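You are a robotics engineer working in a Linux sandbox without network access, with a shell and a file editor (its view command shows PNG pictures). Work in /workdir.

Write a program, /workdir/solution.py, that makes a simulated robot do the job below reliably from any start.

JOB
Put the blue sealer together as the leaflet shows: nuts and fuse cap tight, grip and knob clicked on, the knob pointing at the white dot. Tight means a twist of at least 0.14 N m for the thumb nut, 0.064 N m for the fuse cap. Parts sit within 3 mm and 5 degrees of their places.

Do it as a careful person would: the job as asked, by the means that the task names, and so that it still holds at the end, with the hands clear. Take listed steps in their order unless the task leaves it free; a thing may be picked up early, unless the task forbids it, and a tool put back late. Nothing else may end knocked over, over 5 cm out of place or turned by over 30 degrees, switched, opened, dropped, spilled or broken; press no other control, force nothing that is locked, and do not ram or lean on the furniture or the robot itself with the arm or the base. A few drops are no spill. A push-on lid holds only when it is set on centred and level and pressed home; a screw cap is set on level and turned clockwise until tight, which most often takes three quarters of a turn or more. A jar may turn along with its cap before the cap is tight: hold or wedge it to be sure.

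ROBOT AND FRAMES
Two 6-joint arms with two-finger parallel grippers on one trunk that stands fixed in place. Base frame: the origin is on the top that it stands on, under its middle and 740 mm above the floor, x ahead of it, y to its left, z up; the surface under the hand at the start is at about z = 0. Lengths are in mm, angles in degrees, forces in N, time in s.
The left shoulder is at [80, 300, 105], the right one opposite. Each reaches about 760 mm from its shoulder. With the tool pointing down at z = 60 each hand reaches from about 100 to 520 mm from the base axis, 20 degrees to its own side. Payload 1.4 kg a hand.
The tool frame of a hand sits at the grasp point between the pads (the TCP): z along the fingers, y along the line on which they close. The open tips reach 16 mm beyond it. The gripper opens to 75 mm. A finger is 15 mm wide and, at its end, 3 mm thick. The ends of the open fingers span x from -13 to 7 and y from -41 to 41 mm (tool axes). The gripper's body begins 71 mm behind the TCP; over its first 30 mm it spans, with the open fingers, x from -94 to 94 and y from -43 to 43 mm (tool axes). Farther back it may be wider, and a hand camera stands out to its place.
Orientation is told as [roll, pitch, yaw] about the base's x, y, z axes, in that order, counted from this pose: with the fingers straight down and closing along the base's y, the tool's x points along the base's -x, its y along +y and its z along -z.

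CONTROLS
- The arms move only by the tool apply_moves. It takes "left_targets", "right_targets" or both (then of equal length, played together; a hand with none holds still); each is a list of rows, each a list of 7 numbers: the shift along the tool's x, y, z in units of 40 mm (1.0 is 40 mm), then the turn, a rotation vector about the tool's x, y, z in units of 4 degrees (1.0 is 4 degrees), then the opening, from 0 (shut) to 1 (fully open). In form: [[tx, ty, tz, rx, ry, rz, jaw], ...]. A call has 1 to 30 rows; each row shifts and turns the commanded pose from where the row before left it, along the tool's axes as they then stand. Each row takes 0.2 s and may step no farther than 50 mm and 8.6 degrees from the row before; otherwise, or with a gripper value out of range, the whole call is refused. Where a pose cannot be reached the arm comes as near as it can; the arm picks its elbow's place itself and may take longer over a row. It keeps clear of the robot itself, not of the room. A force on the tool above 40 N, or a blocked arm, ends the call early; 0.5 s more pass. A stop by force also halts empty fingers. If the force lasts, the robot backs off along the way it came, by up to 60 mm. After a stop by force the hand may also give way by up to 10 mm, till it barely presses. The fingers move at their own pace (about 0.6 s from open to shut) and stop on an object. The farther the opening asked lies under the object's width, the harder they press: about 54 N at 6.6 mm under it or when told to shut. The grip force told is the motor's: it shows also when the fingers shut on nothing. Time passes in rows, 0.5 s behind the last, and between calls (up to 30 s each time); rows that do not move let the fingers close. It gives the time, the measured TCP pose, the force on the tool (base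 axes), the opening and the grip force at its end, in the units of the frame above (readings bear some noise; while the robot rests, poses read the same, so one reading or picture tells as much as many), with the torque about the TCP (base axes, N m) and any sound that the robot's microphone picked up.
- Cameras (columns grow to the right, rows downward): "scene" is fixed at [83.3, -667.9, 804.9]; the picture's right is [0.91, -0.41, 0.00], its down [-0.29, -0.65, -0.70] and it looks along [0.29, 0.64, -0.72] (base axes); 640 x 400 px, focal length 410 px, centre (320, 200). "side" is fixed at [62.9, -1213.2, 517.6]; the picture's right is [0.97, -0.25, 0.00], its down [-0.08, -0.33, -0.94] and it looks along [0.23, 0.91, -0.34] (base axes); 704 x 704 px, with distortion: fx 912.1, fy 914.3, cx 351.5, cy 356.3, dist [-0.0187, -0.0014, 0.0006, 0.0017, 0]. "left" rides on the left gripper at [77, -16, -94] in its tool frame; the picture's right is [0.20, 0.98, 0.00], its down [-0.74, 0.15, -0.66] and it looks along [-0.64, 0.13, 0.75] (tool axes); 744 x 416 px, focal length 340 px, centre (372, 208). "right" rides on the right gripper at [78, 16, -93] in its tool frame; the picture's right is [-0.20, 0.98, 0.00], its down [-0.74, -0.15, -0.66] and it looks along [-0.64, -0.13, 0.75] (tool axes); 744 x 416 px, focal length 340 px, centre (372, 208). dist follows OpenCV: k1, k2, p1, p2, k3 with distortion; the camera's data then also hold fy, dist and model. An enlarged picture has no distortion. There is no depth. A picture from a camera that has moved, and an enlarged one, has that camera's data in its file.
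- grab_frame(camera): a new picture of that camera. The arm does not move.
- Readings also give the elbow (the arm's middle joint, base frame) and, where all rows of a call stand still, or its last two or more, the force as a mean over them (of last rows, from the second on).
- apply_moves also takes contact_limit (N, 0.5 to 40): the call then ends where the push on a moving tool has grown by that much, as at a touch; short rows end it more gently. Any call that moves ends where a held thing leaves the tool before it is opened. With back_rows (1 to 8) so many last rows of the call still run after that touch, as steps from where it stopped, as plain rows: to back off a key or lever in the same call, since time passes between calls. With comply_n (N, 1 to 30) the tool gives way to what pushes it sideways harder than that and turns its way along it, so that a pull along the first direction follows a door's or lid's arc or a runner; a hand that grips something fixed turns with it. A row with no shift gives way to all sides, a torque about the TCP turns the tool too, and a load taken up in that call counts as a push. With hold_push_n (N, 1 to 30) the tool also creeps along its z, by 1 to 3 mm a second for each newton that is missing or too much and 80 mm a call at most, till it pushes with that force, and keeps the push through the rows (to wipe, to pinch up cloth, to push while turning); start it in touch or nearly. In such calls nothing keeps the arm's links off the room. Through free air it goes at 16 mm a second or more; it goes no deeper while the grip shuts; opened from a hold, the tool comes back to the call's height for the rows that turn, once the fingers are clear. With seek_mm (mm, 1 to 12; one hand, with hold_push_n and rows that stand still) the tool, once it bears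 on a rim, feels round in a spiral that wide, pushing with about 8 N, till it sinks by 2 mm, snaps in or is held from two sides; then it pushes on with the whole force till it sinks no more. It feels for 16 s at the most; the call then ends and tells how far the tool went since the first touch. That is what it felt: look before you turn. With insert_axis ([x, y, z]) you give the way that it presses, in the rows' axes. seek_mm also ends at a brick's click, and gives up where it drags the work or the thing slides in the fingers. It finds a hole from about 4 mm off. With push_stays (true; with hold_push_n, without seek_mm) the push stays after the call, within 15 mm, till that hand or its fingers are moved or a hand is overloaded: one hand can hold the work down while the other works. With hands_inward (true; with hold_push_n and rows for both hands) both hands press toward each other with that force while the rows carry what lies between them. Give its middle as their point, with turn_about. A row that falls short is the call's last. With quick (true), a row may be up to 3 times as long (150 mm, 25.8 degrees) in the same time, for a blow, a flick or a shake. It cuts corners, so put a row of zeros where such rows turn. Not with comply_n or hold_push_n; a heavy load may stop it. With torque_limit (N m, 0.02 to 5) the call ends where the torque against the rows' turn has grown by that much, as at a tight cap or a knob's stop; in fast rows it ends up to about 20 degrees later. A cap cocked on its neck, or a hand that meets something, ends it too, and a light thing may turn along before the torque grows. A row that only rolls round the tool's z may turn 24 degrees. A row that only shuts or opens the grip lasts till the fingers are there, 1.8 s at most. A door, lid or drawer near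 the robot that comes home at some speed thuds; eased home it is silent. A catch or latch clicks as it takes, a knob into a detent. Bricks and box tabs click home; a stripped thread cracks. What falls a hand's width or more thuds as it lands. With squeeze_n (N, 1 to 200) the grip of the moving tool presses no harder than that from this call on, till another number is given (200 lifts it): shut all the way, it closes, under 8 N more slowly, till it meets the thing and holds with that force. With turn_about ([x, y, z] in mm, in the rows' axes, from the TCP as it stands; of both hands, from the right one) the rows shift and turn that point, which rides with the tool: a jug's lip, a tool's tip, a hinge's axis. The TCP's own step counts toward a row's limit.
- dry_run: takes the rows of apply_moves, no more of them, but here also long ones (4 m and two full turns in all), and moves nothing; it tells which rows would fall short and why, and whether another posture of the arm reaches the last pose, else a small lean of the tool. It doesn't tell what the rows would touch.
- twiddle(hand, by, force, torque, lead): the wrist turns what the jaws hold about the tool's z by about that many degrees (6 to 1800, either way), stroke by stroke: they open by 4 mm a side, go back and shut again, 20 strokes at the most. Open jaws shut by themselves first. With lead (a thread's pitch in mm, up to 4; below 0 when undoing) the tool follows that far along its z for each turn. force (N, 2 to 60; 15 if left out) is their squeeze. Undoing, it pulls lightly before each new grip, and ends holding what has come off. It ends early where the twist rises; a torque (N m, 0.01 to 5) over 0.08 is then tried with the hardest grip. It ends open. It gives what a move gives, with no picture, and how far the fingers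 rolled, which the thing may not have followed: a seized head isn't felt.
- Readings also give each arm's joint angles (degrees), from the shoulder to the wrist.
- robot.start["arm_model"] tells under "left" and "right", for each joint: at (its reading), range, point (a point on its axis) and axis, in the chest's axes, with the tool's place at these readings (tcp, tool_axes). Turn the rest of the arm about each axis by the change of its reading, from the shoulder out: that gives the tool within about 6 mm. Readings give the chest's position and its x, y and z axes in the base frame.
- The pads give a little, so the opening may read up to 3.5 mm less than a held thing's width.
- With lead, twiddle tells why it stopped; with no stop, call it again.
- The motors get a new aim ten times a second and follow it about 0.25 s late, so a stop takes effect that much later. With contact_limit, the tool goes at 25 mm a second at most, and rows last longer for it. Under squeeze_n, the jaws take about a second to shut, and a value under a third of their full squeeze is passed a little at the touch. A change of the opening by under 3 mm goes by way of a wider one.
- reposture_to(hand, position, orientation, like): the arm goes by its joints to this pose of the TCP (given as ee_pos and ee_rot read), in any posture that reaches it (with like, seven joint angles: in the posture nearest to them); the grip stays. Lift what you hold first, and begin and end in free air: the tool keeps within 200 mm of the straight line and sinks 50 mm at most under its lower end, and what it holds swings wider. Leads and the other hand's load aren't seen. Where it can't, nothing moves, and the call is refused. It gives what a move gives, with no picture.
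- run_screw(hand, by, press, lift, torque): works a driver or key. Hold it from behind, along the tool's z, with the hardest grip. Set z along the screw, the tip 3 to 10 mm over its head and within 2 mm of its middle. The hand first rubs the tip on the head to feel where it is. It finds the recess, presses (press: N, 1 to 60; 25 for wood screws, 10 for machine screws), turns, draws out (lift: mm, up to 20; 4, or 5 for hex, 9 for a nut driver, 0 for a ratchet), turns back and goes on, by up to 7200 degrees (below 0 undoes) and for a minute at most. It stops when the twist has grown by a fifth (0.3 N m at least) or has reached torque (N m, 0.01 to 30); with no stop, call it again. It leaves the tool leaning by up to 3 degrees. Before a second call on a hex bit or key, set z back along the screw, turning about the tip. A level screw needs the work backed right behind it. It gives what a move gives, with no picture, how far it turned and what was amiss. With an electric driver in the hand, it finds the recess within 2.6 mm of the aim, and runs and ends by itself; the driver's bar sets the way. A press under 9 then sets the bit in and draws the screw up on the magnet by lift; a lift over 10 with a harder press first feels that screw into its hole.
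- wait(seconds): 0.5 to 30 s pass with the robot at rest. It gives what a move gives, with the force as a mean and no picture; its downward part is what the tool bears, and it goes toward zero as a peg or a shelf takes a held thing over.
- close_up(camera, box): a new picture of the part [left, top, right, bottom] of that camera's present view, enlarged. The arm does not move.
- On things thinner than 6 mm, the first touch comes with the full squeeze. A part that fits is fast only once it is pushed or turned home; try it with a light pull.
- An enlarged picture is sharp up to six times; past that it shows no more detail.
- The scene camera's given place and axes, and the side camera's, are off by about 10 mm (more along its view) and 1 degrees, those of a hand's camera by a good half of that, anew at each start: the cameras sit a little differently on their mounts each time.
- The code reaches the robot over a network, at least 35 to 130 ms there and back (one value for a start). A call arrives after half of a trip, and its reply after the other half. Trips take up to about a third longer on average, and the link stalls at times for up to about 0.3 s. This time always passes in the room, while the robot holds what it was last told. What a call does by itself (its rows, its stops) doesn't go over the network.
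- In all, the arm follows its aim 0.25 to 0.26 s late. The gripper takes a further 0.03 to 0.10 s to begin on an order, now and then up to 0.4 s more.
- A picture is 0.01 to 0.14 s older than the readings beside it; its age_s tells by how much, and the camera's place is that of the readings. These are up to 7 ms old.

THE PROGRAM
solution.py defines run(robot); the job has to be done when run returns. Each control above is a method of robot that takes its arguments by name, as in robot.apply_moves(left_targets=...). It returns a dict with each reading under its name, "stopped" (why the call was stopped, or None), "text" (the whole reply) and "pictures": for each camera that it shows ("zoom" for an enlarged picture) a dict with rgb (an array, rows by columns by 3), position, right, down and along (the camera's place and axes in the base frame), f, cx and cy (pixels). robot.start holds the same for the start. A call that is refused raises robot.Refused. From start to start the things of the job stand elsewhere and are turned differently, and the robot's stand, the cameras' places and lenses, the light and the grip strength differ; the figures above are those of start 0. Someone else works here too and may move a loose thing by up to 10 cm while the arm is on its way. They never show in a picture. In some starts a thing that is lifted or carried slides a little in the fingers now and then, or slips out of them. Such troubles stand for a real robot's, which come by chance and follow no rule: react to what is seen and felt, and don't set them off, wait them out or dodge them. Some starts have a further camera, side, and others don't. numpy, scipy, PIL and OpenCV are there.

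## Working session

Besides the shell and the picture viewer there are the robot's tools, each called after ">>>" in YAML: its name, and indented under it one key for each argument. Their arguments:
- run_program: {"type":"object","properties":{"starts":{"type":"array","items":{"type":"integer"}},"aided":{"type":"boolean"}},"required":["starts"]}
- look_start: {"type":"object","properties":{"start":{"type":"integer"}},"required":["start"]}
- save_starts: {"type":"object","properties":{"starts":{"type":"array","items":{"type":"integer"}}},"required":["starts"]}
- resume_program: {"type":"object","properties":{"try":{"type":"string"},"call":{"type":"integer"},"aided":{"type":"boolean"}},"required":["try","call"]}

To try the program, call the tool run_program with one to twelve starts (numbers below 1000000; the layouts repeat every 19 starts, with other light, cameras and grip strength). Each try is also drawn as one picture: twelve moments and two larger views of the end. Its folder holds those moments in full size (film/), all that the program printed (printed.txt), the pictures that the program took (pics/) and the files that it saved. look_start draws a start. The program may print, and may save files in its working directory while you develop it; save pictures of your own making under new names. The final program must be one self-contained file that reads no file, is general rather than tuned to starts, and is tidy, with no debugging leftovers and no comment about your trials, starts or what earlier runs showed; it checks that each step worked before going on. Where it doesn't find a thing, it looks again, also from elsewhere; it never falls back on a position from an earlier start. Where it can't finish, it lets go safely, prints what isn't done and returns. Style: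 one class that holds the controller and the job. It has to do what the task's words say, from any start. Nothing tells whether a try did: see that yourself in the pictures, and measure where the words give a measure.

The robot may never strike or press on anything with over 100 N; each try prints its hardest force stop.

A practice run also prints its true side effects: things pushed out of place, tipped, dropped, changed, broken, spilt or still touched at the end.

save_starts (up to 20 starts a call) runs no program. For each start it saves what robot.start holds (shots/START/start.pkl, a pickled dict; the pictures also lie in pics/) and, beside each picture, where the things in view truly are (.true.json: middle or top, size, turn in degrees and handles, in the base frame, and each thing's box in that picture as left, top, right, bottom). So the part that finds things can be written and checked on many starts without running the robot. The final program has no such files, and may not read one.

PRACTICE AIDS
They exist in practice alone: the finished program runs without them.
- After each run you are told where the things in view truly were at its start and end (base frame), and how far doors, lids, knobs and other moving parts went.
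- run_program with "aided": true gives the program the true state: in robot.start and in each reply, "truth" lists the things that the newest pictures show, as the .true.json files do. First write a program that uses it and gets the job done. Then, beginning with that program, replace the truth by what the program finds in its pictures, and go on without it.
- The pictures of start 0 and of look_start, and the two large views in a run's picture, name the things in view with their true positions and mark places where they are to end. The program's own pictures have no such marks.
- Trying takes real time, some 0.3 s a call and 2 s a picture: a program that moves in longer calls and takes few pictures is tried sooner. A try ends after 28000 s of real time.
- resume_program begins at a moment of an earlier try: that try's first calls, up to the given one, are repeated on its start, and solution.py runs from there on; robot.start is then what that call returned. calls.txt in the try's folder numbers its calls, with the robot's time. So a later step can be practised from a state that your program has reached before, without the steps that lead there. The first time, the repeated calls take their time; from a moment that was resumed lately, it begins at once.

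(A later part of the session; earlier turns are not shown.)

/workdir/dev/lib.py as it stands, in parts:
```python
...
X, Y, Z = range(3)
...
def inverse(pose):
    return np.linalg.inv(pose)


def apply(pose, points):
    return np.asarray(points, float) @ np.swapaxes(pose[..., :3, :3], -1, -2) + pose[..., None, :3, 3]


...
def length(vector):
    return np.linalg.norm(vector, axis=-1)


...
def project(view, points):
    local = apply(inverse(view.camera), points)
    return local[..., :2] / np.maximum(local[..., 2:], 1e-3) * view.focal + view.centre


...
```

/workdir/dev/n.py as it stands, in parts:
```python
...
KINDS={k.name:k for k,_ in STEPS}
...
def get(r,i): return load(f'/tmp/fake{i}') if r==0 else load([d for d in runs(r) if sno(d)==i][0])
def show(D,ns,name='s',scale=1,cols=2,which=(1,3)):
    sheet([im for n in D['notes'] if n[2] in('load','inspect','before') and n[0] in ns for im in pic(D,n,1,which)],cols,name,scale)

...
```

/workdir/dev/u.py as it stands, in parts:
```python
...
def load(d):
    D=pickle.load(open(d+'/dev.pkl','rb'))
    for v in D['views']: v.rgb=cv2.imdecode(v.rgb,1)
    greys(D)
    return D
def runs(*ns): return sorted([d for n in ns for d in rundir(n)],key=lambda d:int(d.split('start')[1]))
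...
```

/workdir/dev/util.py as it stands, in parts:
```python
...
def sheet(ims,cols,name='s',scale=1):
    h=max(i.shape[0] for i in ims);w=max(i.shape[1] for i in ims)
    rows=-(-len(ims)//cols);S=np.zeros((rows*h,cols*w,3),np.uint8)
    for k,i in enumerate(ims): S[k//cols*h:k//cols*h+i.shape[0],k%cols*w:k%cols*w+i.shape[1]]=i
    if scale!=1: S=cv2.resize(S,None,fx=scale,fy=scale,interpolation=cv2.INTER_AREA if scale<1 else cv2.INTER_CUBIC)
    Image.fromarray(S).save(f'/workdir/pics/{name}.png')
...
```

```bash
cd /workdir/dev; export OMP_NUM_THREADS=1; python n.py 23 36 1543 1720 | cut -c1-170 | head -50; python tr.py 23 36 1 1720 pin | grep "pin\[" | cut -c1-12,60-200 | head; python -c "
from n import *
D=get(23,36)
for n in D['notes'][:60]:
    if n[2] in KINDS or n[2]=='survey': print(n[0],n[2:4], [np.round(x[:3,3]) if isinstance(x,np.ndarray) and x.ndim==2 else x for x in n[4:]])
"; sed -n 1,105p ../src/e_find.py
```

```text
1543 2000 inspect pressure arm 0.86 [-0.3 -0.7  0.4  0.1 -0.1 -0.2] [0.69, 0.77]
1543 2000 done pressure arm True
1546 2010 examined hinge pin [0.29] [428.5 257.7   6.7] [-0.1  0.   1. ]
1558 2038 guess hinge pin
1558 2038 examined hinge pin [0.23] [432.9 247.   21.3] [0.4 0.1 0.9]
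1570 2070 guess hinge pin
1570 2070 examined hinge pin [0.16] [439.6 254.5  -0.5] [ 0.1 -0.   1. ]
1582 2104 guess hinge pin
1582 2104 examined hinge pin [0.33] [420.7 165.9  84.3] [-0.1 -0.   1. ]
1590 2122 guess hinge pin
1590 2122 examined hinge pin [0.26] [416.5 230.2  81. ] [1.  0.1 0.1]
1602 2153 guess hinge pin
1602 2153 examined hinge pin [0.11] [447.6  93.7  31.8] [-0.1  0.   1. ]
1632 2233 guess hinge pin
1632 2233 examined hinge pin [0.23] [440.  209.3  23.4] [-0.7  0.1  0.7]
1632 2233 setback Setback('the hinge pin could not be taken in a way that suits its place')
1640 2254 guess hinge pin
1640 2254 examined hinge pin [0.21] [447.9 138.7  50.1] [ 1.   0.1 -0. ]
1648 2272 guess hinge pin
1648 2272 examined hinge pin [0.27] [416.4 189.   89.2] [ 0. -0.  1.]
1660 2303 guess hinge pin
1660 2303 examined hinge pin [0.28] [436.  249.6  35.1] [ 1.  -0.1 -0.1]
1672 2334 guess hinge pin
1672 2334 examined hinge pin [0.33] [421.4 161.3  94. ] [ 0.1 -0.1  1. ]
1672 2334 drag hinge pin [421.4 161.3  94. ] [67.2 67.2  0. ]
1675 2344 rub hinge pin left 4.25 0.97 [-0.2 -0.5 -0.9  0.3  0.2 -0. ]
   arr | 2.8 0.7
1680 2359 rubbed [-89.6 -23.4  14.3  -0.1   0.   -0.1] [-2.7 -0.1 -0.3]
1690 2381 guess hinge pin
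1690 2381 examined hinge pin [0.26] [437.1 253.8  21.5] [ 0.3 -0.   1. ]
1690 2381 drag hinge pin [437.1 253.8  21.5] [36.4 87.8  0. ]
1692 2393 rub hinge pin left 1.85 1.0 [ 0.4  1.1 -0.1 -0.3  0.  -0.9]
   arr | 5.8 1.1
1697 2410 rubbed [-87.4 -32.5  10.8  -0.1  -0.   -0.1] [-1.4 -0.5 -0.3]
1711 2442 guess hinge pin
1711 2442 examined hinge pin [0.88] [247.4 403.2  32. ] [1. 0. 0.]
1711 2442 drag hinge pin [247.4 403.2  32. ] [-87.8  36.4   0. ]
1713 2447 rub hinge pin left 0.33 1.0 [ 0.  -0.5 -0.  -1.3 -0.2 -0.5]
   arr | 12.8
1716 2451 setback Setback('the left arm was stopped: stopped in row 5 (left hand): the force on the tool passed its limit at 41 N (the readings are from after the stop); 
1 l 1 1 [395   pin[214, 400, 21]y98t33
72 l 1 170 [6     pin[214, 401, 20]y108t39
73 l 4 171 [6     pin[225, 400, 29]y118t54
74 l 3 172 [6     pin[253, 404, 33]y124t98
75 l 20 178 .6     pin[248, 403, 32]y124t90
1714 l 3 244.] 4.2     pin[248, 402, 32]y124t89
1715 l 5 245.] 4.2     pin[248, 403, 32]y123t90
1716 l 5 245.] 4.2  stopped in row 5 (left hand): the force on the tool passed its limit a   pin[245, 404, 32]y124t92
1717 l 1 245.] 13.4     pin[245, 403, 32]y124t90
1718 l 5 245.] 13.4     pin[245, 404, 32]y124t91
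49 ('heating element', array([357.8, 413.8,  14. ])) [np.float64(0.6383253993726894), array([0., 0., 1.])]
49 ('palm grip', array([ 210.2, -177.2,    0. ])) [np.float64(0.9295680974823197), array([-0.,  0.,  1.])]
49 ('thumb nut', array([266.5,  55.5,   0. ])) [np.float64(0.9364912009961677), array([-0.,  0.,  1.])]
49 ('thumb nut', array([ 458.1, -106.5,    0. ])) [np.float64(0.93432891401172), array([0., 0., 1.])]
49 ('thumb nut', array([231. , -32.6,   0. ])) [np.float64(0.9075805002992803), array([-0., -0.,  1.])]
49 ('thumb nut', array([227.7, -88.2,   0. ])) [np.float64(0.87569474450144), array([0., 0., 1.])]
49 ('strip cover', array([488.5, 438.7,   0. ])) [np.float64(0.7954312811858202), array([ 0., -0.,  1.])]
49 ('clamp strip', array([ 513.6, -164.7,    0. ])) [np.float64(0.8041828069423825), array([ 0., -0.,  1.])]
49 ('clamp strip', array([ 402. , -135.4,   -0. ])) [np.float64(0.8018413494614101), array([-0., -0.,  1.])]
49 ('timer knob', array([ 452.5, -229.3,    0. ])) [np.float64(0.7106162483321663), array([-0., -0.,  1.])]
49 ('fuse cap', array([ 323.9, -161.4,   -0.2])) [np.float64(0.8993288873255938), array([-0., -0.,  1.])]
49 ('hinge pin', array([433.3, 275.1,   8.8])) [np.float64(0.6190612070248578), array([-0.1, -0. ,  1. ])]
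49 ('hinge pin', array([164.9, 107.7,   8.8])) [np.float64(0.6035418044036596), array([-0.1, -0. ,  1. ])]
60 ('pressure arm', array([169.4, 192. ,  -0. ])) [np.float64(0.6047203111147532), array([-0.,  0.,  1.])]
60 ('insulating bar', array([150.3, 389.7,   0. ])) [np.float64(0.5784353965848368), array([-0.,  0.,  1.])]

    # -------- finding things

    def screened(self, views, without=(), model=None):
        """The views, with all known things but some counted as blocking the sight."""
        things = [(bodies[bodies is BOARD:2], pose, 2.0) for bodies, pose in self.things(without) if bodies[0] is not (model or [None])[0]]
        return [altered(view, blockers=view.blockers + things) for view in views]

    def find_leaflet(self, views):
        found = []
        for y in (-100, 0, 100):
            foot = shift(self.base[0, 3] + 110, self.base[1, 3] + y)
            x, y, yaw = grid(spaced(96, 12), spaced(60, 12), spaced(9, 3)).T
            steps = step_between(foot @ LEANING, shift(x, y) @ foot @ turn(Z, yaw) @ LEANING)
            found.append(search(views, LEAFLET[:1], foot @ LEANING, steps, 6))
        pose, score = fit(views, LEAFLET[:1], max(found, key=lambda result: result[1])[0], (9, 9, 3, 0.2, 0.2, 3), 14)
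        return pose if score > 0.45 else None

    def find_wall(self, views):
        """How far to the left the table ends at the wall, or None."""
        first = self.base[1, 3] + 200
        flats = flattened(views, ((60, 660), (first, first + 400)), 0, 2)
        lines = -sum(edge_field(logs, TINTS["any"], 1) * share for logs, share in flats).real.mean(1)
        return first + 2 * np.argmax(lines > 0.9 * lines.max()) if lines.max() > 0.25 else None

    def spot(self, views, bodies, rest, period, area):
        """The poses and scores of what looks like a model that rests on the table, the best first."""
        radius = length(corners_of(bodies)[:, :2]).max()
        guesses = [guess for guess, _ in scan(views, bodies, rest, area, period, 6 if radius > 90 else 30)]
        if period == 360 and radius > 90:
            guesses += [guess @ turn(Z, 180) for guess in guesses]
        yaws = spaced(300 / radius * (radius > 30), 150 / radius)
        x, y, yaw = grid(spaced(7.5, 1.5), spaced(7.5, 1.5), yaws).T
        steps = step_between(rest, shift(x, y) @ turn(Z, yaw) @ rest)

        def mean(sightings):
            scores = sorted(score for score, _, _ in sightings)[-2:]
            return np.mean(scores) * (0.8 + 0.1 * len(scores)) if scores else 0

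        def sighting(view, guess):
            guess = pointed(view, guess) if bodies is KNOB.bodies and guess[Z, Z] > 0.9 else guess
            pose = fit([view], bodies, guess, (3, 3, 0.3, 0.3, 0.3, 4), 3, axes=SAME)[0]
            return likeness(view, bodies, pose), pose, view

        found = [[(*search([view], bodies, guess, steps, 1.1)[::-1], view) for view in best_views(views, bodies, guess, 3)] for guess in guesses]
        found = [[sighting(view, guess) for _, guess, view in sightings] for sightings in sorted(found, key=mean)[-12:] if sightings]
        return [(max(sightings, key=lambda seen: seen[0])[1], mean(sightings)) for sightings in sorted(found, key=mean)[::-1]]

    @property
    def board(self):
        return next((pose for bodies, pose in self.fixtures if bodies is BOARD), None)

    def work_area(self):
        return np.array([(15, self.limits[1, 0] - 20), (self.base[1, 3] - 480, self.limits[1, 1])])

    def doubts(self, kind, pose):
        """How often a close look has shown no such part at this place."""
        return sum(other is kind and length(apply(pose, kind.middle)[0] - place) < 15 for other, place in self.mistakes)

    def familiar(self, kind, pose):
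        """How much a place looked like a part even before anything was moved, though none was found there."""
        if any(other is kind and length(apply(pose, kind.middle)[0] - place) < 25 + kind.high[X] for other, place in self.first_places):
            return 0
        views = best_views(self.survey_views, kind.bodies, pose, 2)
        return max([0.25] + [self.refind(view, Part(kind, pose), [7])[1] for view in views]) - 0.25

    def vacant(self, kind, pose):
        """Whether a part could lie there: no known thing is in the way and no like part is fitted there."""
        fitted = [apply(self.base @ goal, kind.middle)[0] for other, goal in STEPS[:-len(self.parts)] if other is kind]
        room = self.gaps(apply(pose, kind.balls[[0, -1] if kind is ELEMENT else slice(None), :3]), 0, floor=False).min()
        return room > (-2 if self.first_places else 2) and all(length(apply(pose, kind.middle)[0] - place) > 22 for place in fitted)

    def find_parts(self, views, kinds, area, least, moved=False):
        """Looks through pictures for the parts whose places are not known, and which may be known to have `moved`."""
        for kind in kinds:
            missing = [part for part in self.parts if part.kind is kind and part.pose is None and part.in_hand is None]
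            if not missing:
                continue
            seen, fallen = self.screened(views), any(part.fallen for part in missing)
            levels = [(0, area)]
            if self.board is not None and (fallen or kind in (PIN, ELEMENT, FUSE)):
                levels.append((14 if kind is ELEMENT else 8, np.transpose(extent(BOARD, self.board))[:2]))
            if fallen:
                levels += [(level, np.transpose(extent(BASE, self.base))[:2] + [-margin, margin])
                           for level, margin in [(BASE_HEIGHT, 15), (BASE_HEIGHT + 14, 15)] + [(BASE_HEIGHT / 2, 70)] * kind.long]
            found = [result for rest in kind.rests[:None if fallen else 1] for level, where in levels
                     for result in self.spot(seen, kind.bodies, shift(z=level) @ rest, kind.period if abs(rest[Z, Z]) > 0.9 else 360, where)]
            found = [(pose, score - 0.15 * min(self.doubts(kind, pose), 2) - np.interp(self.base[Y, 3] - pose[Y, 3], [415, 455], [0, 0.2]))
                     for pose, score in found if self.vacant(kind, pose)]
            found = [(pose, score - (self.familiar(kind, pose) if moved else 0)) for pose, score in found if score > least]
            for pose, score in sorted(found, key=lambda result: -result[1]):
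                self.note(kind.name, place_of(pose), score, pose[Z, :3])
                if missing and score > least and self.vacant(kind, pose):
                    missing.pop().pose = pose

    def look_round(self, hand, cells, unseen):
        """Takes a picture of those cells of the table that have been seen least."""
        self.park(OTHER[hand])
        self.go(hand, self.vantage(hand, cells, (260, 400), unseen + 1e-6)[0])
        return self.look(hand)

    def coverage(self, views, cells):
        """For each cell of the table, how much is left to be seen of it (1: all)."""
        unseen = 1.0 * (self.gaps(cells + 25 * UP, 0, self.parts, floor=False) > 0)
        for view in self.screened(views, self.parts):
```

```bash
cd /workdir/dev; export OMP_NUM_THREADS=1; python -c "
from n import *
D=get(23,36)
T=[r['truth'] for _,_,r in D['log'][:80] if r.get('truth')]
seen={}
for t in T[0]+T[5]+T[10]:
    if t['centre'][1]>300: print(t['name'],t['centre'],t.get('yaw'),t.get('tilt'))
V=D['views'];best=sorted([v for v in V if v.n<72 and v.rgb is not None],key=lambda v: length(project(v,np.array([[214,400,15.]]))[0]-v.size/2)+ (0 if (apply(inverse(v.camera),[[214,400,15.]])[0,2]>0) else 1e9))[:2]
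print([v.n for v in best])
sheet([v.rgb for v in best],2,'s',1)
" | sort -u
```

```text
[27, 34]
fuse [298.0, 474.0, 24.0] 87.0 0
heating element [360.0, 411.0, 18.0] -93.0 0
hinge pin [214.0, 400.0, 21.0] 98.0 33
insulating bar [152.0, 390.0, 7.0] 8.0 0
strip cover [490.0, 433.0, 8.0] 54.0 0
```

View /workdir/pics/s.png

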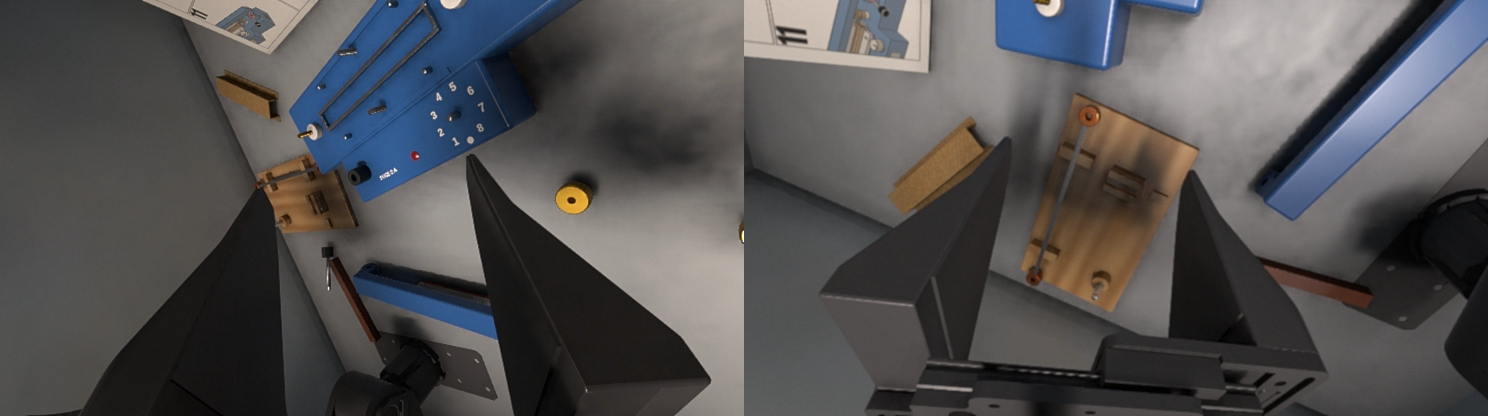

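```bash
cd /workdir/dev; export OMP_NUM_THREADS=1; cat > st1.py <<'E'
from n import *
import collections
S=collections.defaultdict(lambda:([],[]));E=collections.defaultdict(lambda:([],[]))
for r in (21,22,23):
  for d in runs(r):
    try: D=pickle.load(open(d+'/dev.pkl','rb'))
    except Exception as e: continue
    T=[(k+1,x['truth']) for k,(_,_,x) in enumerate(D['log']) if x.get('truth')]
    def near(n,name,p,back):
        c=[length((np.array(t['centre'])-p)[:2]) for k,ts in T if n-back<=k<=n for t in ts if t['name']==name]
        return min(c,default=999)
    fall=False
    for n in D['notes']:
        if n[2] in KINDS:
            S[n[2],n[0]>80][near(n[0],n[2],n[3],80)<30].append(round(float(n[4]),2))
        if n[2]=='guess': fall=n[0]
        if n[2]=='examined':
            E[n[3],fall==n[0]][near(n[0],n[3],n[7],3)<14].append(round(float(max(n[4])),2))
def q(x): x=sorted(x);return f"n{len(x)} "+' '.join(f'{v:.2f}'[1:] if v>=0 else '-' for v in (x if len(x)<9 else x[:4]+[x[len(x)//2]]+x[-3:]))
for nm,X in(('spot',S),('exam',E)):
    for k in sorted(X): print(nm,k[0].split()[-1],int(k[1]),'T',q(X[k][1]),'| F',q(X[k][0]))
E
python st1.py
```

```text
Traceback (most recent call last):
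  File "/workdir/dev/st1.py", line 18, in <module>
    E[n[3],fall==n[0]][near(n[0],n[3],n[7],3)<14].append(round(float(max(n[4])),2))
    ~~~~~~~~~~~~~~~~~~^^^^^^^^^^^^^^^^^^^^^^^^^^^
TypeError: tuple indices must be integers or slices, not numpy.bool
```

```bash
cd /workdir/dev; export OMP_NUM_THREADS=1; sed -i 's/\[near(n\[0\],n\[2\],n\[3\],80)<30\]/[int(near(n[0],n[2],n[3],80)<30)]/; s/\[near(n\[0\],n\[3\],n\[7\],3)<14\]/[int(near(n[0],n[3],n[7],3)<14)]/' st1.py; python st1.py
```

```text
spot strip 0 T n50 .61 .61 .61 .62 .74 .81 .82 .87 | F n130 .06 .08 .13 .13 .35 .55 .55 .60
spot strip 1 T n184 - .03 .04 .05 .42 .87 .88 .90 | F n1928 - - - - .16 .76 .79 .79
spot fuse 0 T n7 .29 .29 .29 .34 .41 .44 .45 | F n88 - - - - .27 .68 .75 .84
spot fuse 1 T n22 .15 .17 .19 .20 .36 .64 .66 .67 | F n421 - - - - .29 .81 .85 .87
spot cap 0 T n31 .32 .37 .46 .62 .89 .93 .94 .94 | F n154 .05 .05 .07 .08 .31 .67 .71 .72
spot cap 1 T n21 .01 .02 .03 .03 .55 .89 .90 .93 | F n237 .00 .03 .04 .04 .26 .67 .67 .67
spot element 0 T n38 .05 .28 .42 .51 .74 .83 .83 .86 | F n112 .00 .01 .03 .03 .14 .44 .44 .57
spot element 1 T n63 0.00 .02 .02 .04 .23 .59 .68 .78 | F n455 - - .00 .00 .18 .47 .48 .53
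spot pin 0 T n36 .11 .13 .16 .16 .78 .89 .92 .93 | F n356 .03 .03 .04 .05 .22 .64 .66 .68
spot pin 1 T n188 - - - - .24 .80 .82 .82 | F n7103 - - - - .14 .65 .66 .68
spot bar 0 T n33 .04 .31 .32 .55 .77 .90 .90 .91 | F n215 .00 .00 .00 0.00 .25 .57 .58 .62
spot bar 1 T n3 .79 .80 .86 | F n0 
spot grip 0 T n34 .16 .51 .52 .55 .94 .98 .98 .98 | F n149 .04 .05 .05 .06 .18 .52 .55 .57
spot grip 1 T n42 - - .02 .02 .10 .81 .83 .98 | F n330 - - - - .07 .35 .36 .40
spot arm 0 T n47 .46 .48 .49 .50 .64 .74 .76 .85 | F n56 .00 0.00 .00 .00 .05 .09 .11 .11
spot arm 1 T n172 .01 .02 .02 .03 .28 .69 .78 .82 | F n356 - - - - .10 .52 .54 .74
spot cover 0 T n42 .01 .01 .03 .08 .79 .88 .88 .89 | F n474 - .00 .00 .00 .07 .39 .42 .46
spot cover 1 T n22 .03 .06 .06 .12 .18 .85 .88 .89 | F n267 .00 .00 .01 .01 .08 .34 .37 .37
spot nut 0 T n113 .07 .10 .29 .29 .90 .96 .96 .97 | F n370 - - .00 .00 .10 .33 .39 .42
spot nut 1 T n195 0.00 .00 .01 .01 .34 .90 .93 .96 | F n854 - - - - .09 .45 .49 .75
spot knob 0 T n27 .54 .57 .65 .65 .78 .82 .82 .83 | F n153 .01 .02 .02 .03 .17 .36 .44 .45
spot knob 1 T n64 .02 .03 .07 .07 .21 .74 .75 .77 | F n1133 - - - - .20 .61 .63 .64
exam strip 0 T n70 .38 .48 .48 .50 .73 .93 .93 .94 | F n7 .00 .01 .02 .13 .65 .85 .95
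exam strip 1 T n32 .32 .50 .53 .54 .71 .84 .85 .91 | F n14 .18 .19 .26 .28 .39 .59 .62 .71
exam fuse 0 T n29 .25 .30 .30 .31 .64 .71 .71 .79 | F n0 
exam fuse 1 T n0  | F n6 .32 .42 .49 .52 .58 .62
exam cap 0 T n38 .50 .53 .53 .55 .68 .85 .90 .90 | F n0 
exam cap 1 T n3 .75 .77 .83 | F n0 
exam element 0 T n28 .62 .63 .64 .67 .85 .89 .90 .90 | F n1 .62
exam element 1 T n3 .53 .65 .72 | F n3 .17 .34 .40
exam pin 0 T n45 .57 .58 .59 .62 .75 .87 .87 .88 | F n6 .01 .04 .07 .09 .13 .29
exam pin 1 T n26 .45 .54 .54 .57 .70 .83 .87 .88 | F n62 .10 .11 .11 .11 .22 .33 .34 .34
exam bar 0 T n35 .54 .63 .65 .67 .85 .92 .92 .93 | F n1 .64
exam bar 1 T n7 .39 .79 .80 .89 .90 .90 .97 | F n0 
exam grip 0 T n32 .46 .49 .53 .57 .78 .94 .96 .97 | F n0 
exam grip 1 T n7 .59 .59 .63 .64 .67 .81 .95 | F n0 
exam arm 0 T n42 .38 .49 .50 .52 .74 .91 .91 .98 | F n1 .07
exam arm 1 T n5 .28 .36 .44 .75 .81 | F n1 .32
exam cover 0 T n44 .27 .30 .48 .60 .87 .94 .94 .94 | F n1 .00
exam cover 1 T n7 .72 .73 .75 .75 .77 .83 .86 | F n0 
exam nut 0 T n107 .19 .23 .26 .29 .90 .96 .98 .98 | F n2 .00 .00
exam nut 1 T n12 .45 .52 .78 .82 .89 .91 .92 .93 | F n0 
exam knob 0 T n31 .55 .58 .65 .71 .79 .82 .82 .82 | F n0 
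exam knob 1 T n3 .39 .46 .57 | F n6 .13 .31 .33 .34 .37 .42
```

```bash
cd /workdir/dev; export OMP_NUM_THREADS=1; python -c "
from n import *
D=get(23,36);show(D,[1264,1385,1524],cols=2)
"; sed -n 1,200p ../src/b_vision.py
```

```text
# ---------------------------------------------------------------- bodies and pictures

# What makes a material stand out from what lies round it: weights on the logarithms of red, green and blue.
TINTS = {"blue": (-1, 0, 1), "unblue": (1, 0, -1), "brass": (0.5, 0.5, -1), "tan": (0.5, 0.5, -1), "red": (1, -0.5, -0.5),
         "black": (-0.4, -0.4, -0.2), "white": (0.6, 0.4, 0), "grey": (0, 0, 0), "any": (0, 0, 0), None: (0, 0, 0)}
# The materials' own colours: the logarithms of red and of blue over green.
HUES = {"blue": (-0.45, 0.43), "brass": (0.21, -0.92), "tan": (0.24, -0.42), "red": (0.48, -0.35), "black": (0, 0), "grey": (0, 0),
        "white": (0, 0)}
LOGS = np.log(np.arange(256, dtype=np.float32) + 8)


def solid(corners, tint=None, soft=0.0, creases=False, weight=1.0):
    """A convex body: the hull of its corners, grown by `soft`. Without a tint it only hides things."""
    corners = np.asarray(corners, float)
    hull = ConvexHull(corners)
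    face, gone = np.nonzero(hull.neighbors > np.arange(len(hull.neighbors))[:, None])
    one, other = hull.equations[face, :3], hull.equations[hull.neighbors[face, gone], :3]
    a, b = (corners[hull.simplices[face, (gone + k) % 3]] for k in (1, 2))
    cuts = (length(b - a) // 8 + 1).astype(int) * ((one * other).sum(1) < 0.99999)
    edge = np.repeat(np.arange(len(cuts)), cuts)
    pieces = (b - a)[edge] / cuts[edge, None]
    starts = a[edge] + pieces * (np.arange(len(edge)) - (np.cumsum(cuts) - cuts)[edge])[:, None]
    low, high = corners.min(0) - soft, corners.max(0) + soft
    return SimpleNamespace(corners=corners, tint=tint, soft=soft, creases=creases, weight=weight, middle=(low + high) / 2,
                           half=(high - low) / 2, planes=np.unique(hull.equations.round(5), axis=0) - [0, 0, 0, soft],
                           starts=starts, pieces=pieces, one=one[edge], other=other[edge])


def box(x, y, z, tint=None, soft=0.0, **more):
    return solid(grid(*[(min(span) + soft, max(span) - soft) for span in (x, y, z)]), tint, soft, **more)


def lathe(at, profile, tint=None, axis=Z, **more):
    """A round body about the line through `at`; the profile lists (radius, height)."""
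    corners = [(r * np.cos(a), r * np.sin(a), h) for r, h in profile for a in np.arange(36) * np.pi / 18]
    return solid(np.roll(corners, axis - Z, axis=1) + at, tint, **more)


def rod(at, radius, low, high, tint=None, bevel=0.0, **more):
    return lathe(at, [(radius, low), (radius, high - bevel), (radius - bevel, high)], tint, **more)


def disc(at, radius, tint="any", **more):
    """A round mark, or the mouth of a hole."""
    return rod(at, radius, -0.02, 0.02, tint, **more)


def placed(bodies, pose, tinted=False):
    """The larger bodies of a model, moved to a pose; unless they are `tinted`, as mere obstacles."""
    return [solid(apply(pose, body.corners), body.tint if tinted else None, body.soft, body.creases) for body in bodies if body.half.min() > 0.3]


def edges_of(body, eye, focal, spacing):
    """Points about `spacing` pixels apart on the edges seen from `eye`, their normals, and which are on the rim."""
    rays = body.starts - eye
    first, second = (body.one * rays).sum(1) < 0, (body.other * rays).sum(1) < 0
    rim = first != second
    keep = np.flatnonzero(rim | first & second & ((body.one * body.other).sum(1) < 0.5) & body.creases)
    across = np.cross(body.pieces[keep], unit(rays[keep]))
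    pixels = length(across) * focal / length(rays[keep])
    total = np.r_[0, np.cumsum(pixels)]
    marks = np.arange(spacing / 2, total[-1], spacing)
    i = np.searchsorted(total, marks) - 1
    edge = keep[i]
    normals = unit(across[i])
    normals *= np.sign((normals * (body.one + body.other)[edge]).sum(1))[:, None]
    points = body.starts[edge] + body.pieces[edge] * ((marks - total[i]) / pixels[i])[:, None]
    return points + body.soft * normals * rim[edge, None], normals, rim[edge]


def hidden_by(body, eye, points, margin=0.0):
    far = length(points - eye)
    rays = (points - eye) / far[:, None]
    middle = body.middle - eye
    hit = middle @ middle - (rays @ middle) ** 2 < (length(body.half) + 2 * margin) ** 2
    if hit.any():
        slope = rays[hit] @ body.planes[:, :3].T
        cut = (margin - body.planes[:, :3] @ eye - body.planes[:, 3]) / np.where(abs(slope) < 1e-9, 1e-9, slope)
        enter, leave = np.where(slope <= -1e-9, cut, 0).max(1), np.where(slope > -1e-9, cut, np.inf).min(1)
        hit[hit] = (enter < leave) & (enter < far[hit] - 0.4)
    return hit


def hue_of(logs):
    return logs[..., ::2] - logs[..., 1:2]


def make_view(picture, camera, blockers=(), grey=(0, 0)):
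    """A picture with its camera's pose, the things (bodies, pose, margin) that may block the sight and the hue of grey in it."""
    rgb = np.asarray(picture["rgb"], np.uint8)
    return SimpleNamespace(rgb=rgb, focal=picture["f"], centre=np.array([picture["cx"], picture["cy"]]) - 0.5,
                           size=np.array(rgb.shape[1::-1]), camera=camera, blockers=list(blockers), grey=grey)


def fineness(view, pose):
    """How many pixels a millimetre spans at a pose."""
    return view.focal / length(place_of(view.camera) - place_of(pose))


def coarsened(view, pose):
    """The view, with no more than three pixels to a millimetre at a pose: the models are no finer than that."""
    scale = min(1, 3 / fineness(view, pose))
    rgb = cv2.resize(view.rgb, None, fx=scale, fy=scale, interpolation=cv2.INTER_AREA)
    return altered(view, rgb=rgb, focal=view.focal * scale, centre=(view.centre + 0.5) * scale - 0.5, size=np.array(rgb.shape[1::-1]))


def altered(view, **changes):
    return SimpleNamespace(**{**vars(view), **changes})


def project(view, points):
    local = apply(inverse(view.camera), points)
    return local[..., :2] / np.maximum(local[..., 2:], 1e-3) * view.focal + view.centre


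def in_sight(view, points):
    pixels = project(view, points)
    seen = ((pixels > 3) & (pixels < view.size - 4)).all(1)
    for bodies, pose, margin in view.blockers:
        back = inverse(pose)
        eye, local = place_of(back @ view.camera), apply(back, points)
        for body in bodies:
            seen[seen] = ~hidden_by(body, eye, local[seen], margin)
    return seen


def on_level(view, pixel, z):
    ray = view.camera[:3, :3] @ np.r_[(pixel - view.centre) / view.focal, 1]
    return place_of(view.camera) + ray * (z - view.camera[2, 3]) / min(ray[2], -0.05)


def sample(image, pixels):
    pixels = np.asarray(pixels, np.float32)
    return cv2.remap(np.float32(image), pixels[..., 0], pixels[..., 1], cv2.INTER_LINEAR, borderMode=cv2.BORDER_REPLICATE)


def outline(view, bodies, pose, spacing=4.0):
    """The edges of a model that a view should show: not those that are hidden or lie against their own material."""
    eye = place_of(inverse(pose) @ view.camera)
    found = {i: edges_of(body, eye, view.focal, spacing) for i, body in enumerate(bodies) if body.tint}
    owner = np.concatenate([np.full(len(edges[0]), i) for i, edges in found.items()])
    points, normals, rim = (np.concatenate(x) for x in zip(*found.values()))
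    seen, tints = in_sight(view, apply(pose, points)), np.array([TINTS[body.tint] for body in bodies])[owner] * rim[:, None]
    behind = eye + 3 * (points + 0.5 * normals - eye)
    for i, body in enumerate(bodies):
        test = seen & (owner != i)
        alike = (tints[test] @ TINTS[body.tint] > 0) & (tints[test] == TINTS[body.tint]).all(1)
        seen[test] = ~hidden_by(body, eye, np.where(alike[:, None], behind[test], points[test]))
    owner, points = owner[seen], points[seen]
    return SimpleNamespace(view=view, owner=owner, points=points, pixels=project(view, apply(pose, points)),
                           normals=unit(normals[seen] @ (inverse(view.camera) @ pose)[:2, :3].T),
                           weights=np.array([body.weight for body in bodies])[owner], tints=tints[seen], rim=rim[seen])


def trace(edges, reach):
    """Adds to an outline the edges that its picture shows across it, up to `reach` pixels away."""
    steps = np.arange(-reach - 3, reach + 4)
    lines = edges.pixels[:, None] + steps[:, None] * edges.normals[:, None]
    beside = edges.normals[:, None, ::-1] * [1, -1]
    colour = sum(np.split(sample(edges.view.rgb, np.vstack([lines + k * beside for k in (-1.2, 0, 1.2)])), 3)) / 3
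    slope = length(colour[:, 3:-1] - colour[:, 1:-3])
    before, peak, after = slope[:, :-2], slope[:, 1:-1], slope[:, 2:]
    contrast = (peak / (colour[:, 3:-3].mean(2) + 25)) ** 2
    tint = np.einsum("nlc,nc->nl", np.log(colour + 8), edges.tints)
    stands_out = np.where(edges.tints.any(1)[:, None], np.clip((tint[:, :-6] - tint[:, 6:]) / 0.2, 0, 1), 1)
    edges.strength = ((peak > before) & (peak >= after)) * stands_out * contrast / (contrast + 0.12 ** 2)
    edges.offsets = steps[3:-3] + np.clip((before - after) / np.minimum(2 * (before + after - 2 * peak), -1e-6), -0.5, 0.5)
    return edges


def match(edges, pose, blur, growth=0.0):
    """How far each point lies from its edge (pixels), with the rim grown a little, how surely, and how that changes with the pose."""
    local = inverse(edges.view.camera) @ pose
    points = apply(local, edges.points)
    flat = points[:, :2] / points[:, 2:]
    moved = ((flat * edges.view.focal + edges.view.centre - edges.pixels) * edges.normals).sum(1) + growth * edges.rim
    gaps = edges.offsets - moved[:, None]
    odds = edges.strength * np.exp(-0.5 * (gaps / blur) ** 2)
    total = odds.sum(1)
    push = np.c_[edges.normals, -(flat * edges.normals).sum(1)] * edges.view.focal / points[:, 2:] @ local[:3, :3]
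    return (odds * gaps).sum(1) / (total + 1e-9), 1.2 * total / (total + 0.2), np.c_[push, np.radians(np.cross(edges.points, push))]


def fit(views, bodies, guess, slack, reach=6.0, start=None, axes=None):
    """Fits a model's edges to pictures. `slack` is how far the guess may be off along and about its axes (or those
    of `axes`) and `reach` how many pixels to search. Gives the pose and the share of its edges that were met."""
    pose, growth = guess if start is None else start, np.zeros(len(views))
    spin = np.kron(np.eye(2), guess[:3, :3].T @ (guess if axes is None else axes)[:3, :3])
    # Each picture may show the rim a little larger or smaller than the model has it, which tells nothing of the distance.
    stiffness = block_diag(spin / np.square(slack) @ spin.T, *[(0.3 * fineness(view, guess)) ** -2 for view in views])
    for stage in np.geomspace(reach, 2.5, 2 + int(np.log2(reach / 2.5))):
        outlines = enumerate(outline(view, bodies, pose) for view in views)
        outlines = {i: trace(edges, int(1.5 * stage + 1)) for i, edges in outlines if len(edges.points)}
        if not outlines:
            return guess, 0.0
        weights = np.concatenate([edges.weights for edges in outlines.values()])
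        rims = np.vstack([np.outer(edges.rim, np.eye(len(views))[i]) for i, edges in outlines.items()])
        for blur in np.geomspace(stage / 1.5, stage / 3, 6):
            gap, sure, change = map(np.concatenate, zip(*(match(edges, pose, blur, growth[i]) for i, edges in outlines.items())))
```

View /workdir/pics/s.png

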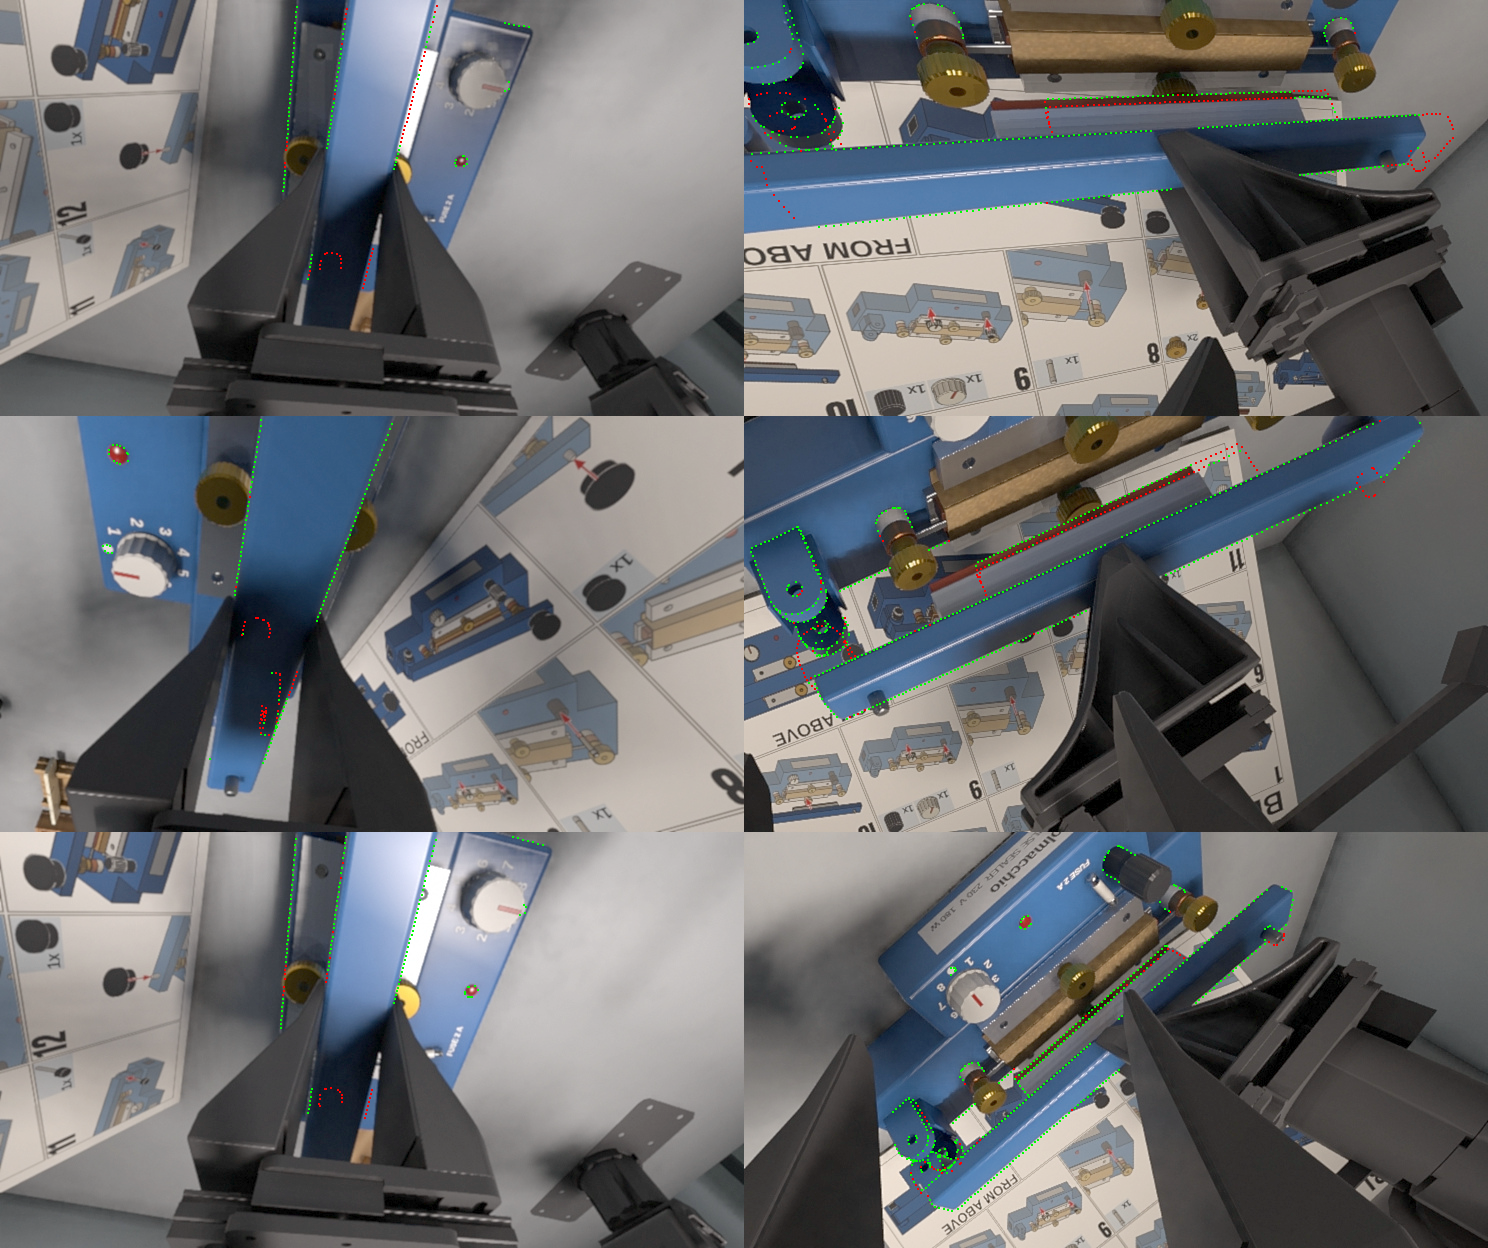

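```bash
cd /workdir/dev; sed -n 200,300p ../src/b_vision.py; tail -12 ../src/c_models.py; cat harness.py | head -70
```

```text
            gap, sure, change = map(np.concatenate, zip(*(match(edges, pose, blur, growth[i]) for i, edges in outlines.items())))
            trust, change = sure * weights / (2 * blur) ** 2, np.c_[change, rims]
            pull = change.T @ (trust * gap) - stiffness @ np.r_[step_between(guess, pose), growth]
            step = np.linalg.solve(change.T * trust @ change + stiffness, pull)
            pose, growth = pose @ nudge(step[:6]), growth + step[6:]
    return pose, float(sure @ weights / max(weights.sum(), 60))


def edge_field(logs, tint, blur):
    """Which way a tint falls off at each pixel, as complex numbers up to 1; without a tint, with doubled angles."""
    level = cv2.GaussianBlur(logs @ np.float32(tint) if any(tint) else logs, (0, 0), blur)
    right, down = (cv2.Sobel(level, -1, k, 1 - k, scale=-(blur + 0.5) / 8) for k in (1, 0))
    if any(tint):
        size = np.sqrt(right ** 2 + down ** 2 + 0.08 ** 2)
        return cv2.merge([right / size, down / size]).view(np.complex64)[..., 0]
    xx, yy, xy = (product @ np.float32([0.3, 0.4, 0.3]) for product in (right * right, down * down, right * down))
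    size = xx + yy + 0.04 ** 2
    return cv2.merge([(xx - yy) / size, 2 * xy / size]).view(np.complex64)[..., 0]


def search(views, bodies, pose, steps, blur, fewest=12):
    """Of the poses that the steps lead to, the one whose edges the pictures bear out best, and how well (up to 1)."""
    poses, scores, total = pose @ nudge(steps), np.zeros(len(steps)), 0
    for view in views:
        edges, frames = outline(view, bodies, pose, 1.5 + 2 * blur), np.float32(inverse(view.camera) @ poses)
        if not len(edges.points):
            continue
        total += edges.weights.sum()
        x, y, z = (frames[:, row] @ np.float32(np.c_[edges.points, np.ones(len(edges.points))]).T for row in range(3))
        u, v = ((p / z * view.focal + float(middle + 1.5)).clip(0, int(size) + 1).astype(np.int32)
                for p, middle, size in zip((x, y), view.centre, view.size))
        left, top = (max(0, p.min() - 3 - int(3 * blur)) for p in (u, v))
        logs = LOGS[view.rgb[top:v.max() + 3 + int(3 * blur), left:u.max() + 3 + int(3 * blur)]]
        cells = (v - top) * (logs.shape[1] + 2) + u - left
        for tint in np.unique(edges.tints, axis=0):
            some = (edges.tints == tint).all(1)
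            normals = (edges.normals[some] @ [1, -1j]) ** (1 if any(tint) else 2) * edges.weights[some]
            scores += (np.pad(edge_field(logs, tint, blur), 1).take(cells[:, some]) @ np.complex64(normals)).real
    return poses[scores.argmax()], scores.max() / max(total, fewest)


def agreement(view, bodies, pose, blur):
    return search([view], bodies, pose, np.zeros((1, 6)), blur)[1]


def steps_round(pose, view, across, depth=(0,), tilt=(0,), yaw=(0,), along=None):
    """Trial steps from a pose: along and across the thing, up and down the line of sight, and turns."""
    steps = grid(across if along is None else along, across, depth, tilt, tilt, yaw)
    steps[:, :3] = steps[:, :3] * [1, 1, 0] + steps[:, 2:3] * unit(place_of(inverse(pose) @ view.camera))
    return steps


def spaced(limit, step):
    return np.arange(-(limit // step), limit // step + 1) * float(step)


def flattened(views, area, level, scale):
    """The pictures laid flat at a level (logarithms of their colours), each with its share in every cell."""
    xs, ys = (np.arange(*span, scale) for span in area)
    coarse = grid(ys[2::5], xs[2::5], [level])[:, [1, 0, 2]]
    cells = np.array([(scale, 0, xs[0]), (0, scale, ys[0]), (0, 0, level), (0, 0, 1)])
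    flats, worths = [], []
    for view in views:
        sight = place_of(view.camera) - coarse
        worth = (in_sight(view, coarse) * unit(sight)[:, 2].clip(0) ** 3 * (300 / length(sight)) ** 2).reshape(len(ys[2::5]), -1)
        if worth.any():
            lens = np.array([(view.focal, 0, view.centre[0], 0), (0, view.focal, view.centre[1], 0), (0, 0, 1, 0)])
            flats.append(cv2.warpPerspective(LOGS[view.rgb], lens @ inverse(view.camera) @ cells, (len(xs), len(ys)),
                                             flags=cv2.WARP_INVERSE_MAP | cv2.INTER_LINEAR, borderMode=cv2.BORDER_REPLICATE))
            worths.append(cv2.resize(cv2.erode(np.float32(worth), np.ones((2, 2))), (len(xs), len(ys))))
    total = sum(worths) + 0.01
    return [(flat, worth / total) for flat, worth in zip(flats, worths)]


def scan(views, bodies, rest, area, period, count):
    """The likeliest places on the table for a model that lies as `rest` says, with their scores.
    The pictures are laid flat at the height of its outline, which is then tried at every place and turn."""
    above = SimpleNamespace(camera=shift(0, 0, 3000) @ turn(X, 180), focal=3000, centre=np.array([500, 500]),
                            size=np.array([1000, 1000]), blockers=[])
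    edges = outline(above, bodies, rest, 2)
    points = apply(rest, edges.points)
    level, radius = np.median(points[:, 2]), length(points[:, :2]).max()
    scale = max(1.5, radius / 32)
    near = abs(points[:, 2] - level) < 12
    spots, normals = points[near, :2] @ [1, 1j] / scale, edges.normals[near] @ [1, -1j]
    tints, weights = edges.tints[near], edges.weights[near] / edges.weights[near].sum()
    flats = flattened(views, area, level, scale)
    if not flats:
        return []
    size, half = flats[0][1].shape, int(radius / scale) + 2
    shape = [fft.next_fast_len(side + half) for side in size]
    spectra = {tuple(tint): fft.fft2(sum(edge_field(logs, tint, 0.9) * share for logs, share in flats), shape)
               for tint in np.unique(tints, axis=0)}
    best, yaws = np.zeros(size), np.zeros(size)
    for yaw in np.arange(0, max(period, 1), np.degrees(2 * scale / radius)):
        spin, product = np.exp(1j * np.radians(yaw)), 0
        for tint, spectrum in spectra.items():
            some = (tints == tint).all(1)
            at, stamp = (spots[some] * spin).round(), np.zeros(shape, np.complex64)
            np.add.at(stamp, (at.imag.astype(int), at.real.astype(int)), weights[some] * (normals[some] * spin) ** (1 if any(tint) else 2))
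            product = product + spectrum * fft.fft2(stamp).conj()
        pose, rest = pose @ turn(Z, np.degrees(np.arctan2(-pose[Z, Y], -pose[Z, X]))), kind.rests[-1]
    flat = turn(Z, yaw_of(pose @ inverse(rest))) @ rest
    height = apply(flat, kind.middle)[0, Z]
    if abs(middle[Z] - height) > 8 or length(step_between(flat, pose)[3 + kind.long:]) > (5 if kind.long else 25):
        return pose
    return centred(kind, flat, middle + (eye - middle) * (height - middle[Z]) / (eye - middle)[Z])


def between_pads(in_hand, grasp):
    """How a part can sit between flat pads: as a grasp says, but for a shift along them and a turn about their axis."""
    x, _, z, _, tilt, _ = step_between(PINCH, in_hand @ grasp @ PINCH)
    return PINCH @ shift(x, 0, z) @ turn(Y, tilt) @ inverse(grasp @ PINCH)
import pickle, time, traceback
np.set_printoptions(precision=1, suppress=True, linewidth=170)
class Tap:
    def __init__(s, robot): s.robot = robot; s.start = robot.start; s.Refused = robot.Refused; s.n = 0; s.log = []; s.spent = {}
    def __getattr__(s, name):
        def f(**k):
            t = time.time(); r = getattr(s.robot, name)(**k); s.n += 1
            s.spent[name] = s.spent.get(name, 0) + time.time() - t
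            s.log.append((name, k, {a: b for a, b in r.items() if a not in ('pictures',)}))
            return r
        return f
def packed(v):
    w = SimpleNamespace(**vars(v))
    if w.rgb.ndim == 3: w.rgb = cv2.imencode('.jpg', v.rgb, [cv2.IMWRITE_JPEG_QUALITY, 96, cv2.IMWRITE_JPEG_SAMPLING_FACTOR, cv2.IMWRITE_JPEG_SAMPLING_FACTOR_444])[1]
    return w
class Dev(SealerAssembly):
    views = []; notes = []
    def look(s, *a, **k):
        v = super().look(*a, **k); s.views.append(v); v.n = s.robot.n
        if len(s.views) > 9 and not any(s.views[-9] is w for w in s.survey_views): s.views[-9] = packed(s.views[-9])
        return v
    def note(s, *w): s.notes.append((s.robot.n, s.reply['time'], *w))
    def dump(s):
        out = [packed(v) for v in s.views]
        pickle.dump(dict(notes=s.notes, fixtures=s.fixtures, limits=s.limits, parts=[(p.kind.name, p.pose) for p in s.parts], views=out, log=s.robot.log, offsets=s.offsets, roots=s.roots, mount=s.mount, base=s.base, start={k: v for k, v in s.robot.start.items()}), open('dev.pkl', 'wb'))
SHARED = {k.name: k for k, _ in STEPS} | dict(BOARD=BOARD, LEAFLET=LEAFLET)
class Pk(pickle.Pickler):
    def persistent_id(s, o): return next((n for n, k in SHARED.items() if k is o), None)
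class Un(pickle.Unpickler):
    def persistent_load(s, n): return SHARED[n]
def checkpoint(s, **more):
    d = {k: v for k, v in vars(s).items() if k not in ('robot', 'survey_views', 'parts', 'load')}
    d['parts'] = [vars(p) for p in s.parts]; d['load'] = {h: None if p is None else s.parts.index(p) for h, p in s.load.items()}
    d['reply'] = {k: v for k, v in s.reply.items() if k != 'pictures'}
    Pk(open(f'state{s.robot.n}.pkl', 'wb')).dump((d, {**s.robot.start, 'pictures': {h: s.robot.start['pictures'][h] for h in SIDES}}, more, s.robot.n)); s.note('checkpoint', s.robot.n)
def restore(robot):
    import glob
    for f in sorted(glob.glob('/workdir/runs/*/state*.pkl'))[::-1]:
        d, start, more, n = Un(open(f, 'rb')).load()
        if all(abs(np.subtract(d['reply'][h + '_ee_pos'], robot.start[h + '_ee_pos'])).max() < 6 for h in SIDES) and abs(d['reply']['time'] - robot.start['time']) < 20: break
    else: raise SystemError('no state')
    tap = Tap(robot); tap.start = start; tap.n = n; s = Dev(tap); vars(s).update(d); s.parts = [Part(**p) for p in d['parts']]
    s.load = {h: None if i is None else s.parts[i] for h, i in d['load'].items()}; s.more = more; s.reply = robot.start; return s
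def run(robot):
    s = restore(robot) if robot.start['time'] > 1 else Dev(Tap(robot)); t = time.time()
    try: experiment(s)
    except Exception: traceback.print_exc()
    print('sim', round(s.reply['time']), 'cpu', round(time.process_time()), 'real', round(time.time() - t), {k: round(v) for k, v in s.robot.spent.items()}, 'calls', s.robot.n)
    s.dump()
def cached(s):
    import glob
    for f in sorted(glob.glob('/workdir/dev/cache/*.pkl')):
        D = pickle.load(open(f, 'rb'))
        if D['key'] == list(s.robot.start['left_ee_pos']) + list(s.robot.start['right_ee_pos']): break
    else:
        s.number = -1; s.calibrate(); s.survey(); return
    s.number = int(f.split('/')[-1][:-4])
    for hand in SIDES: s.play(hand, [shift(z=25) @ s.aim[hand]]); s.park(hand)
    s.offsets, s.mount, s.roots, s.base, s.limits = D['offsets'], D['mount'], D['roots'], D['base'], D['limits']; s.limits[0, 2] = 0
    s.fixtures = [({2: LEAFLET, 6: BOARD}[n], p) for n, p in D['fixtures']]; s.first_mount = dict(s.mount)
    for p, (n, pose) in zip(s.parts, D['parts']): p.pose = pose
```

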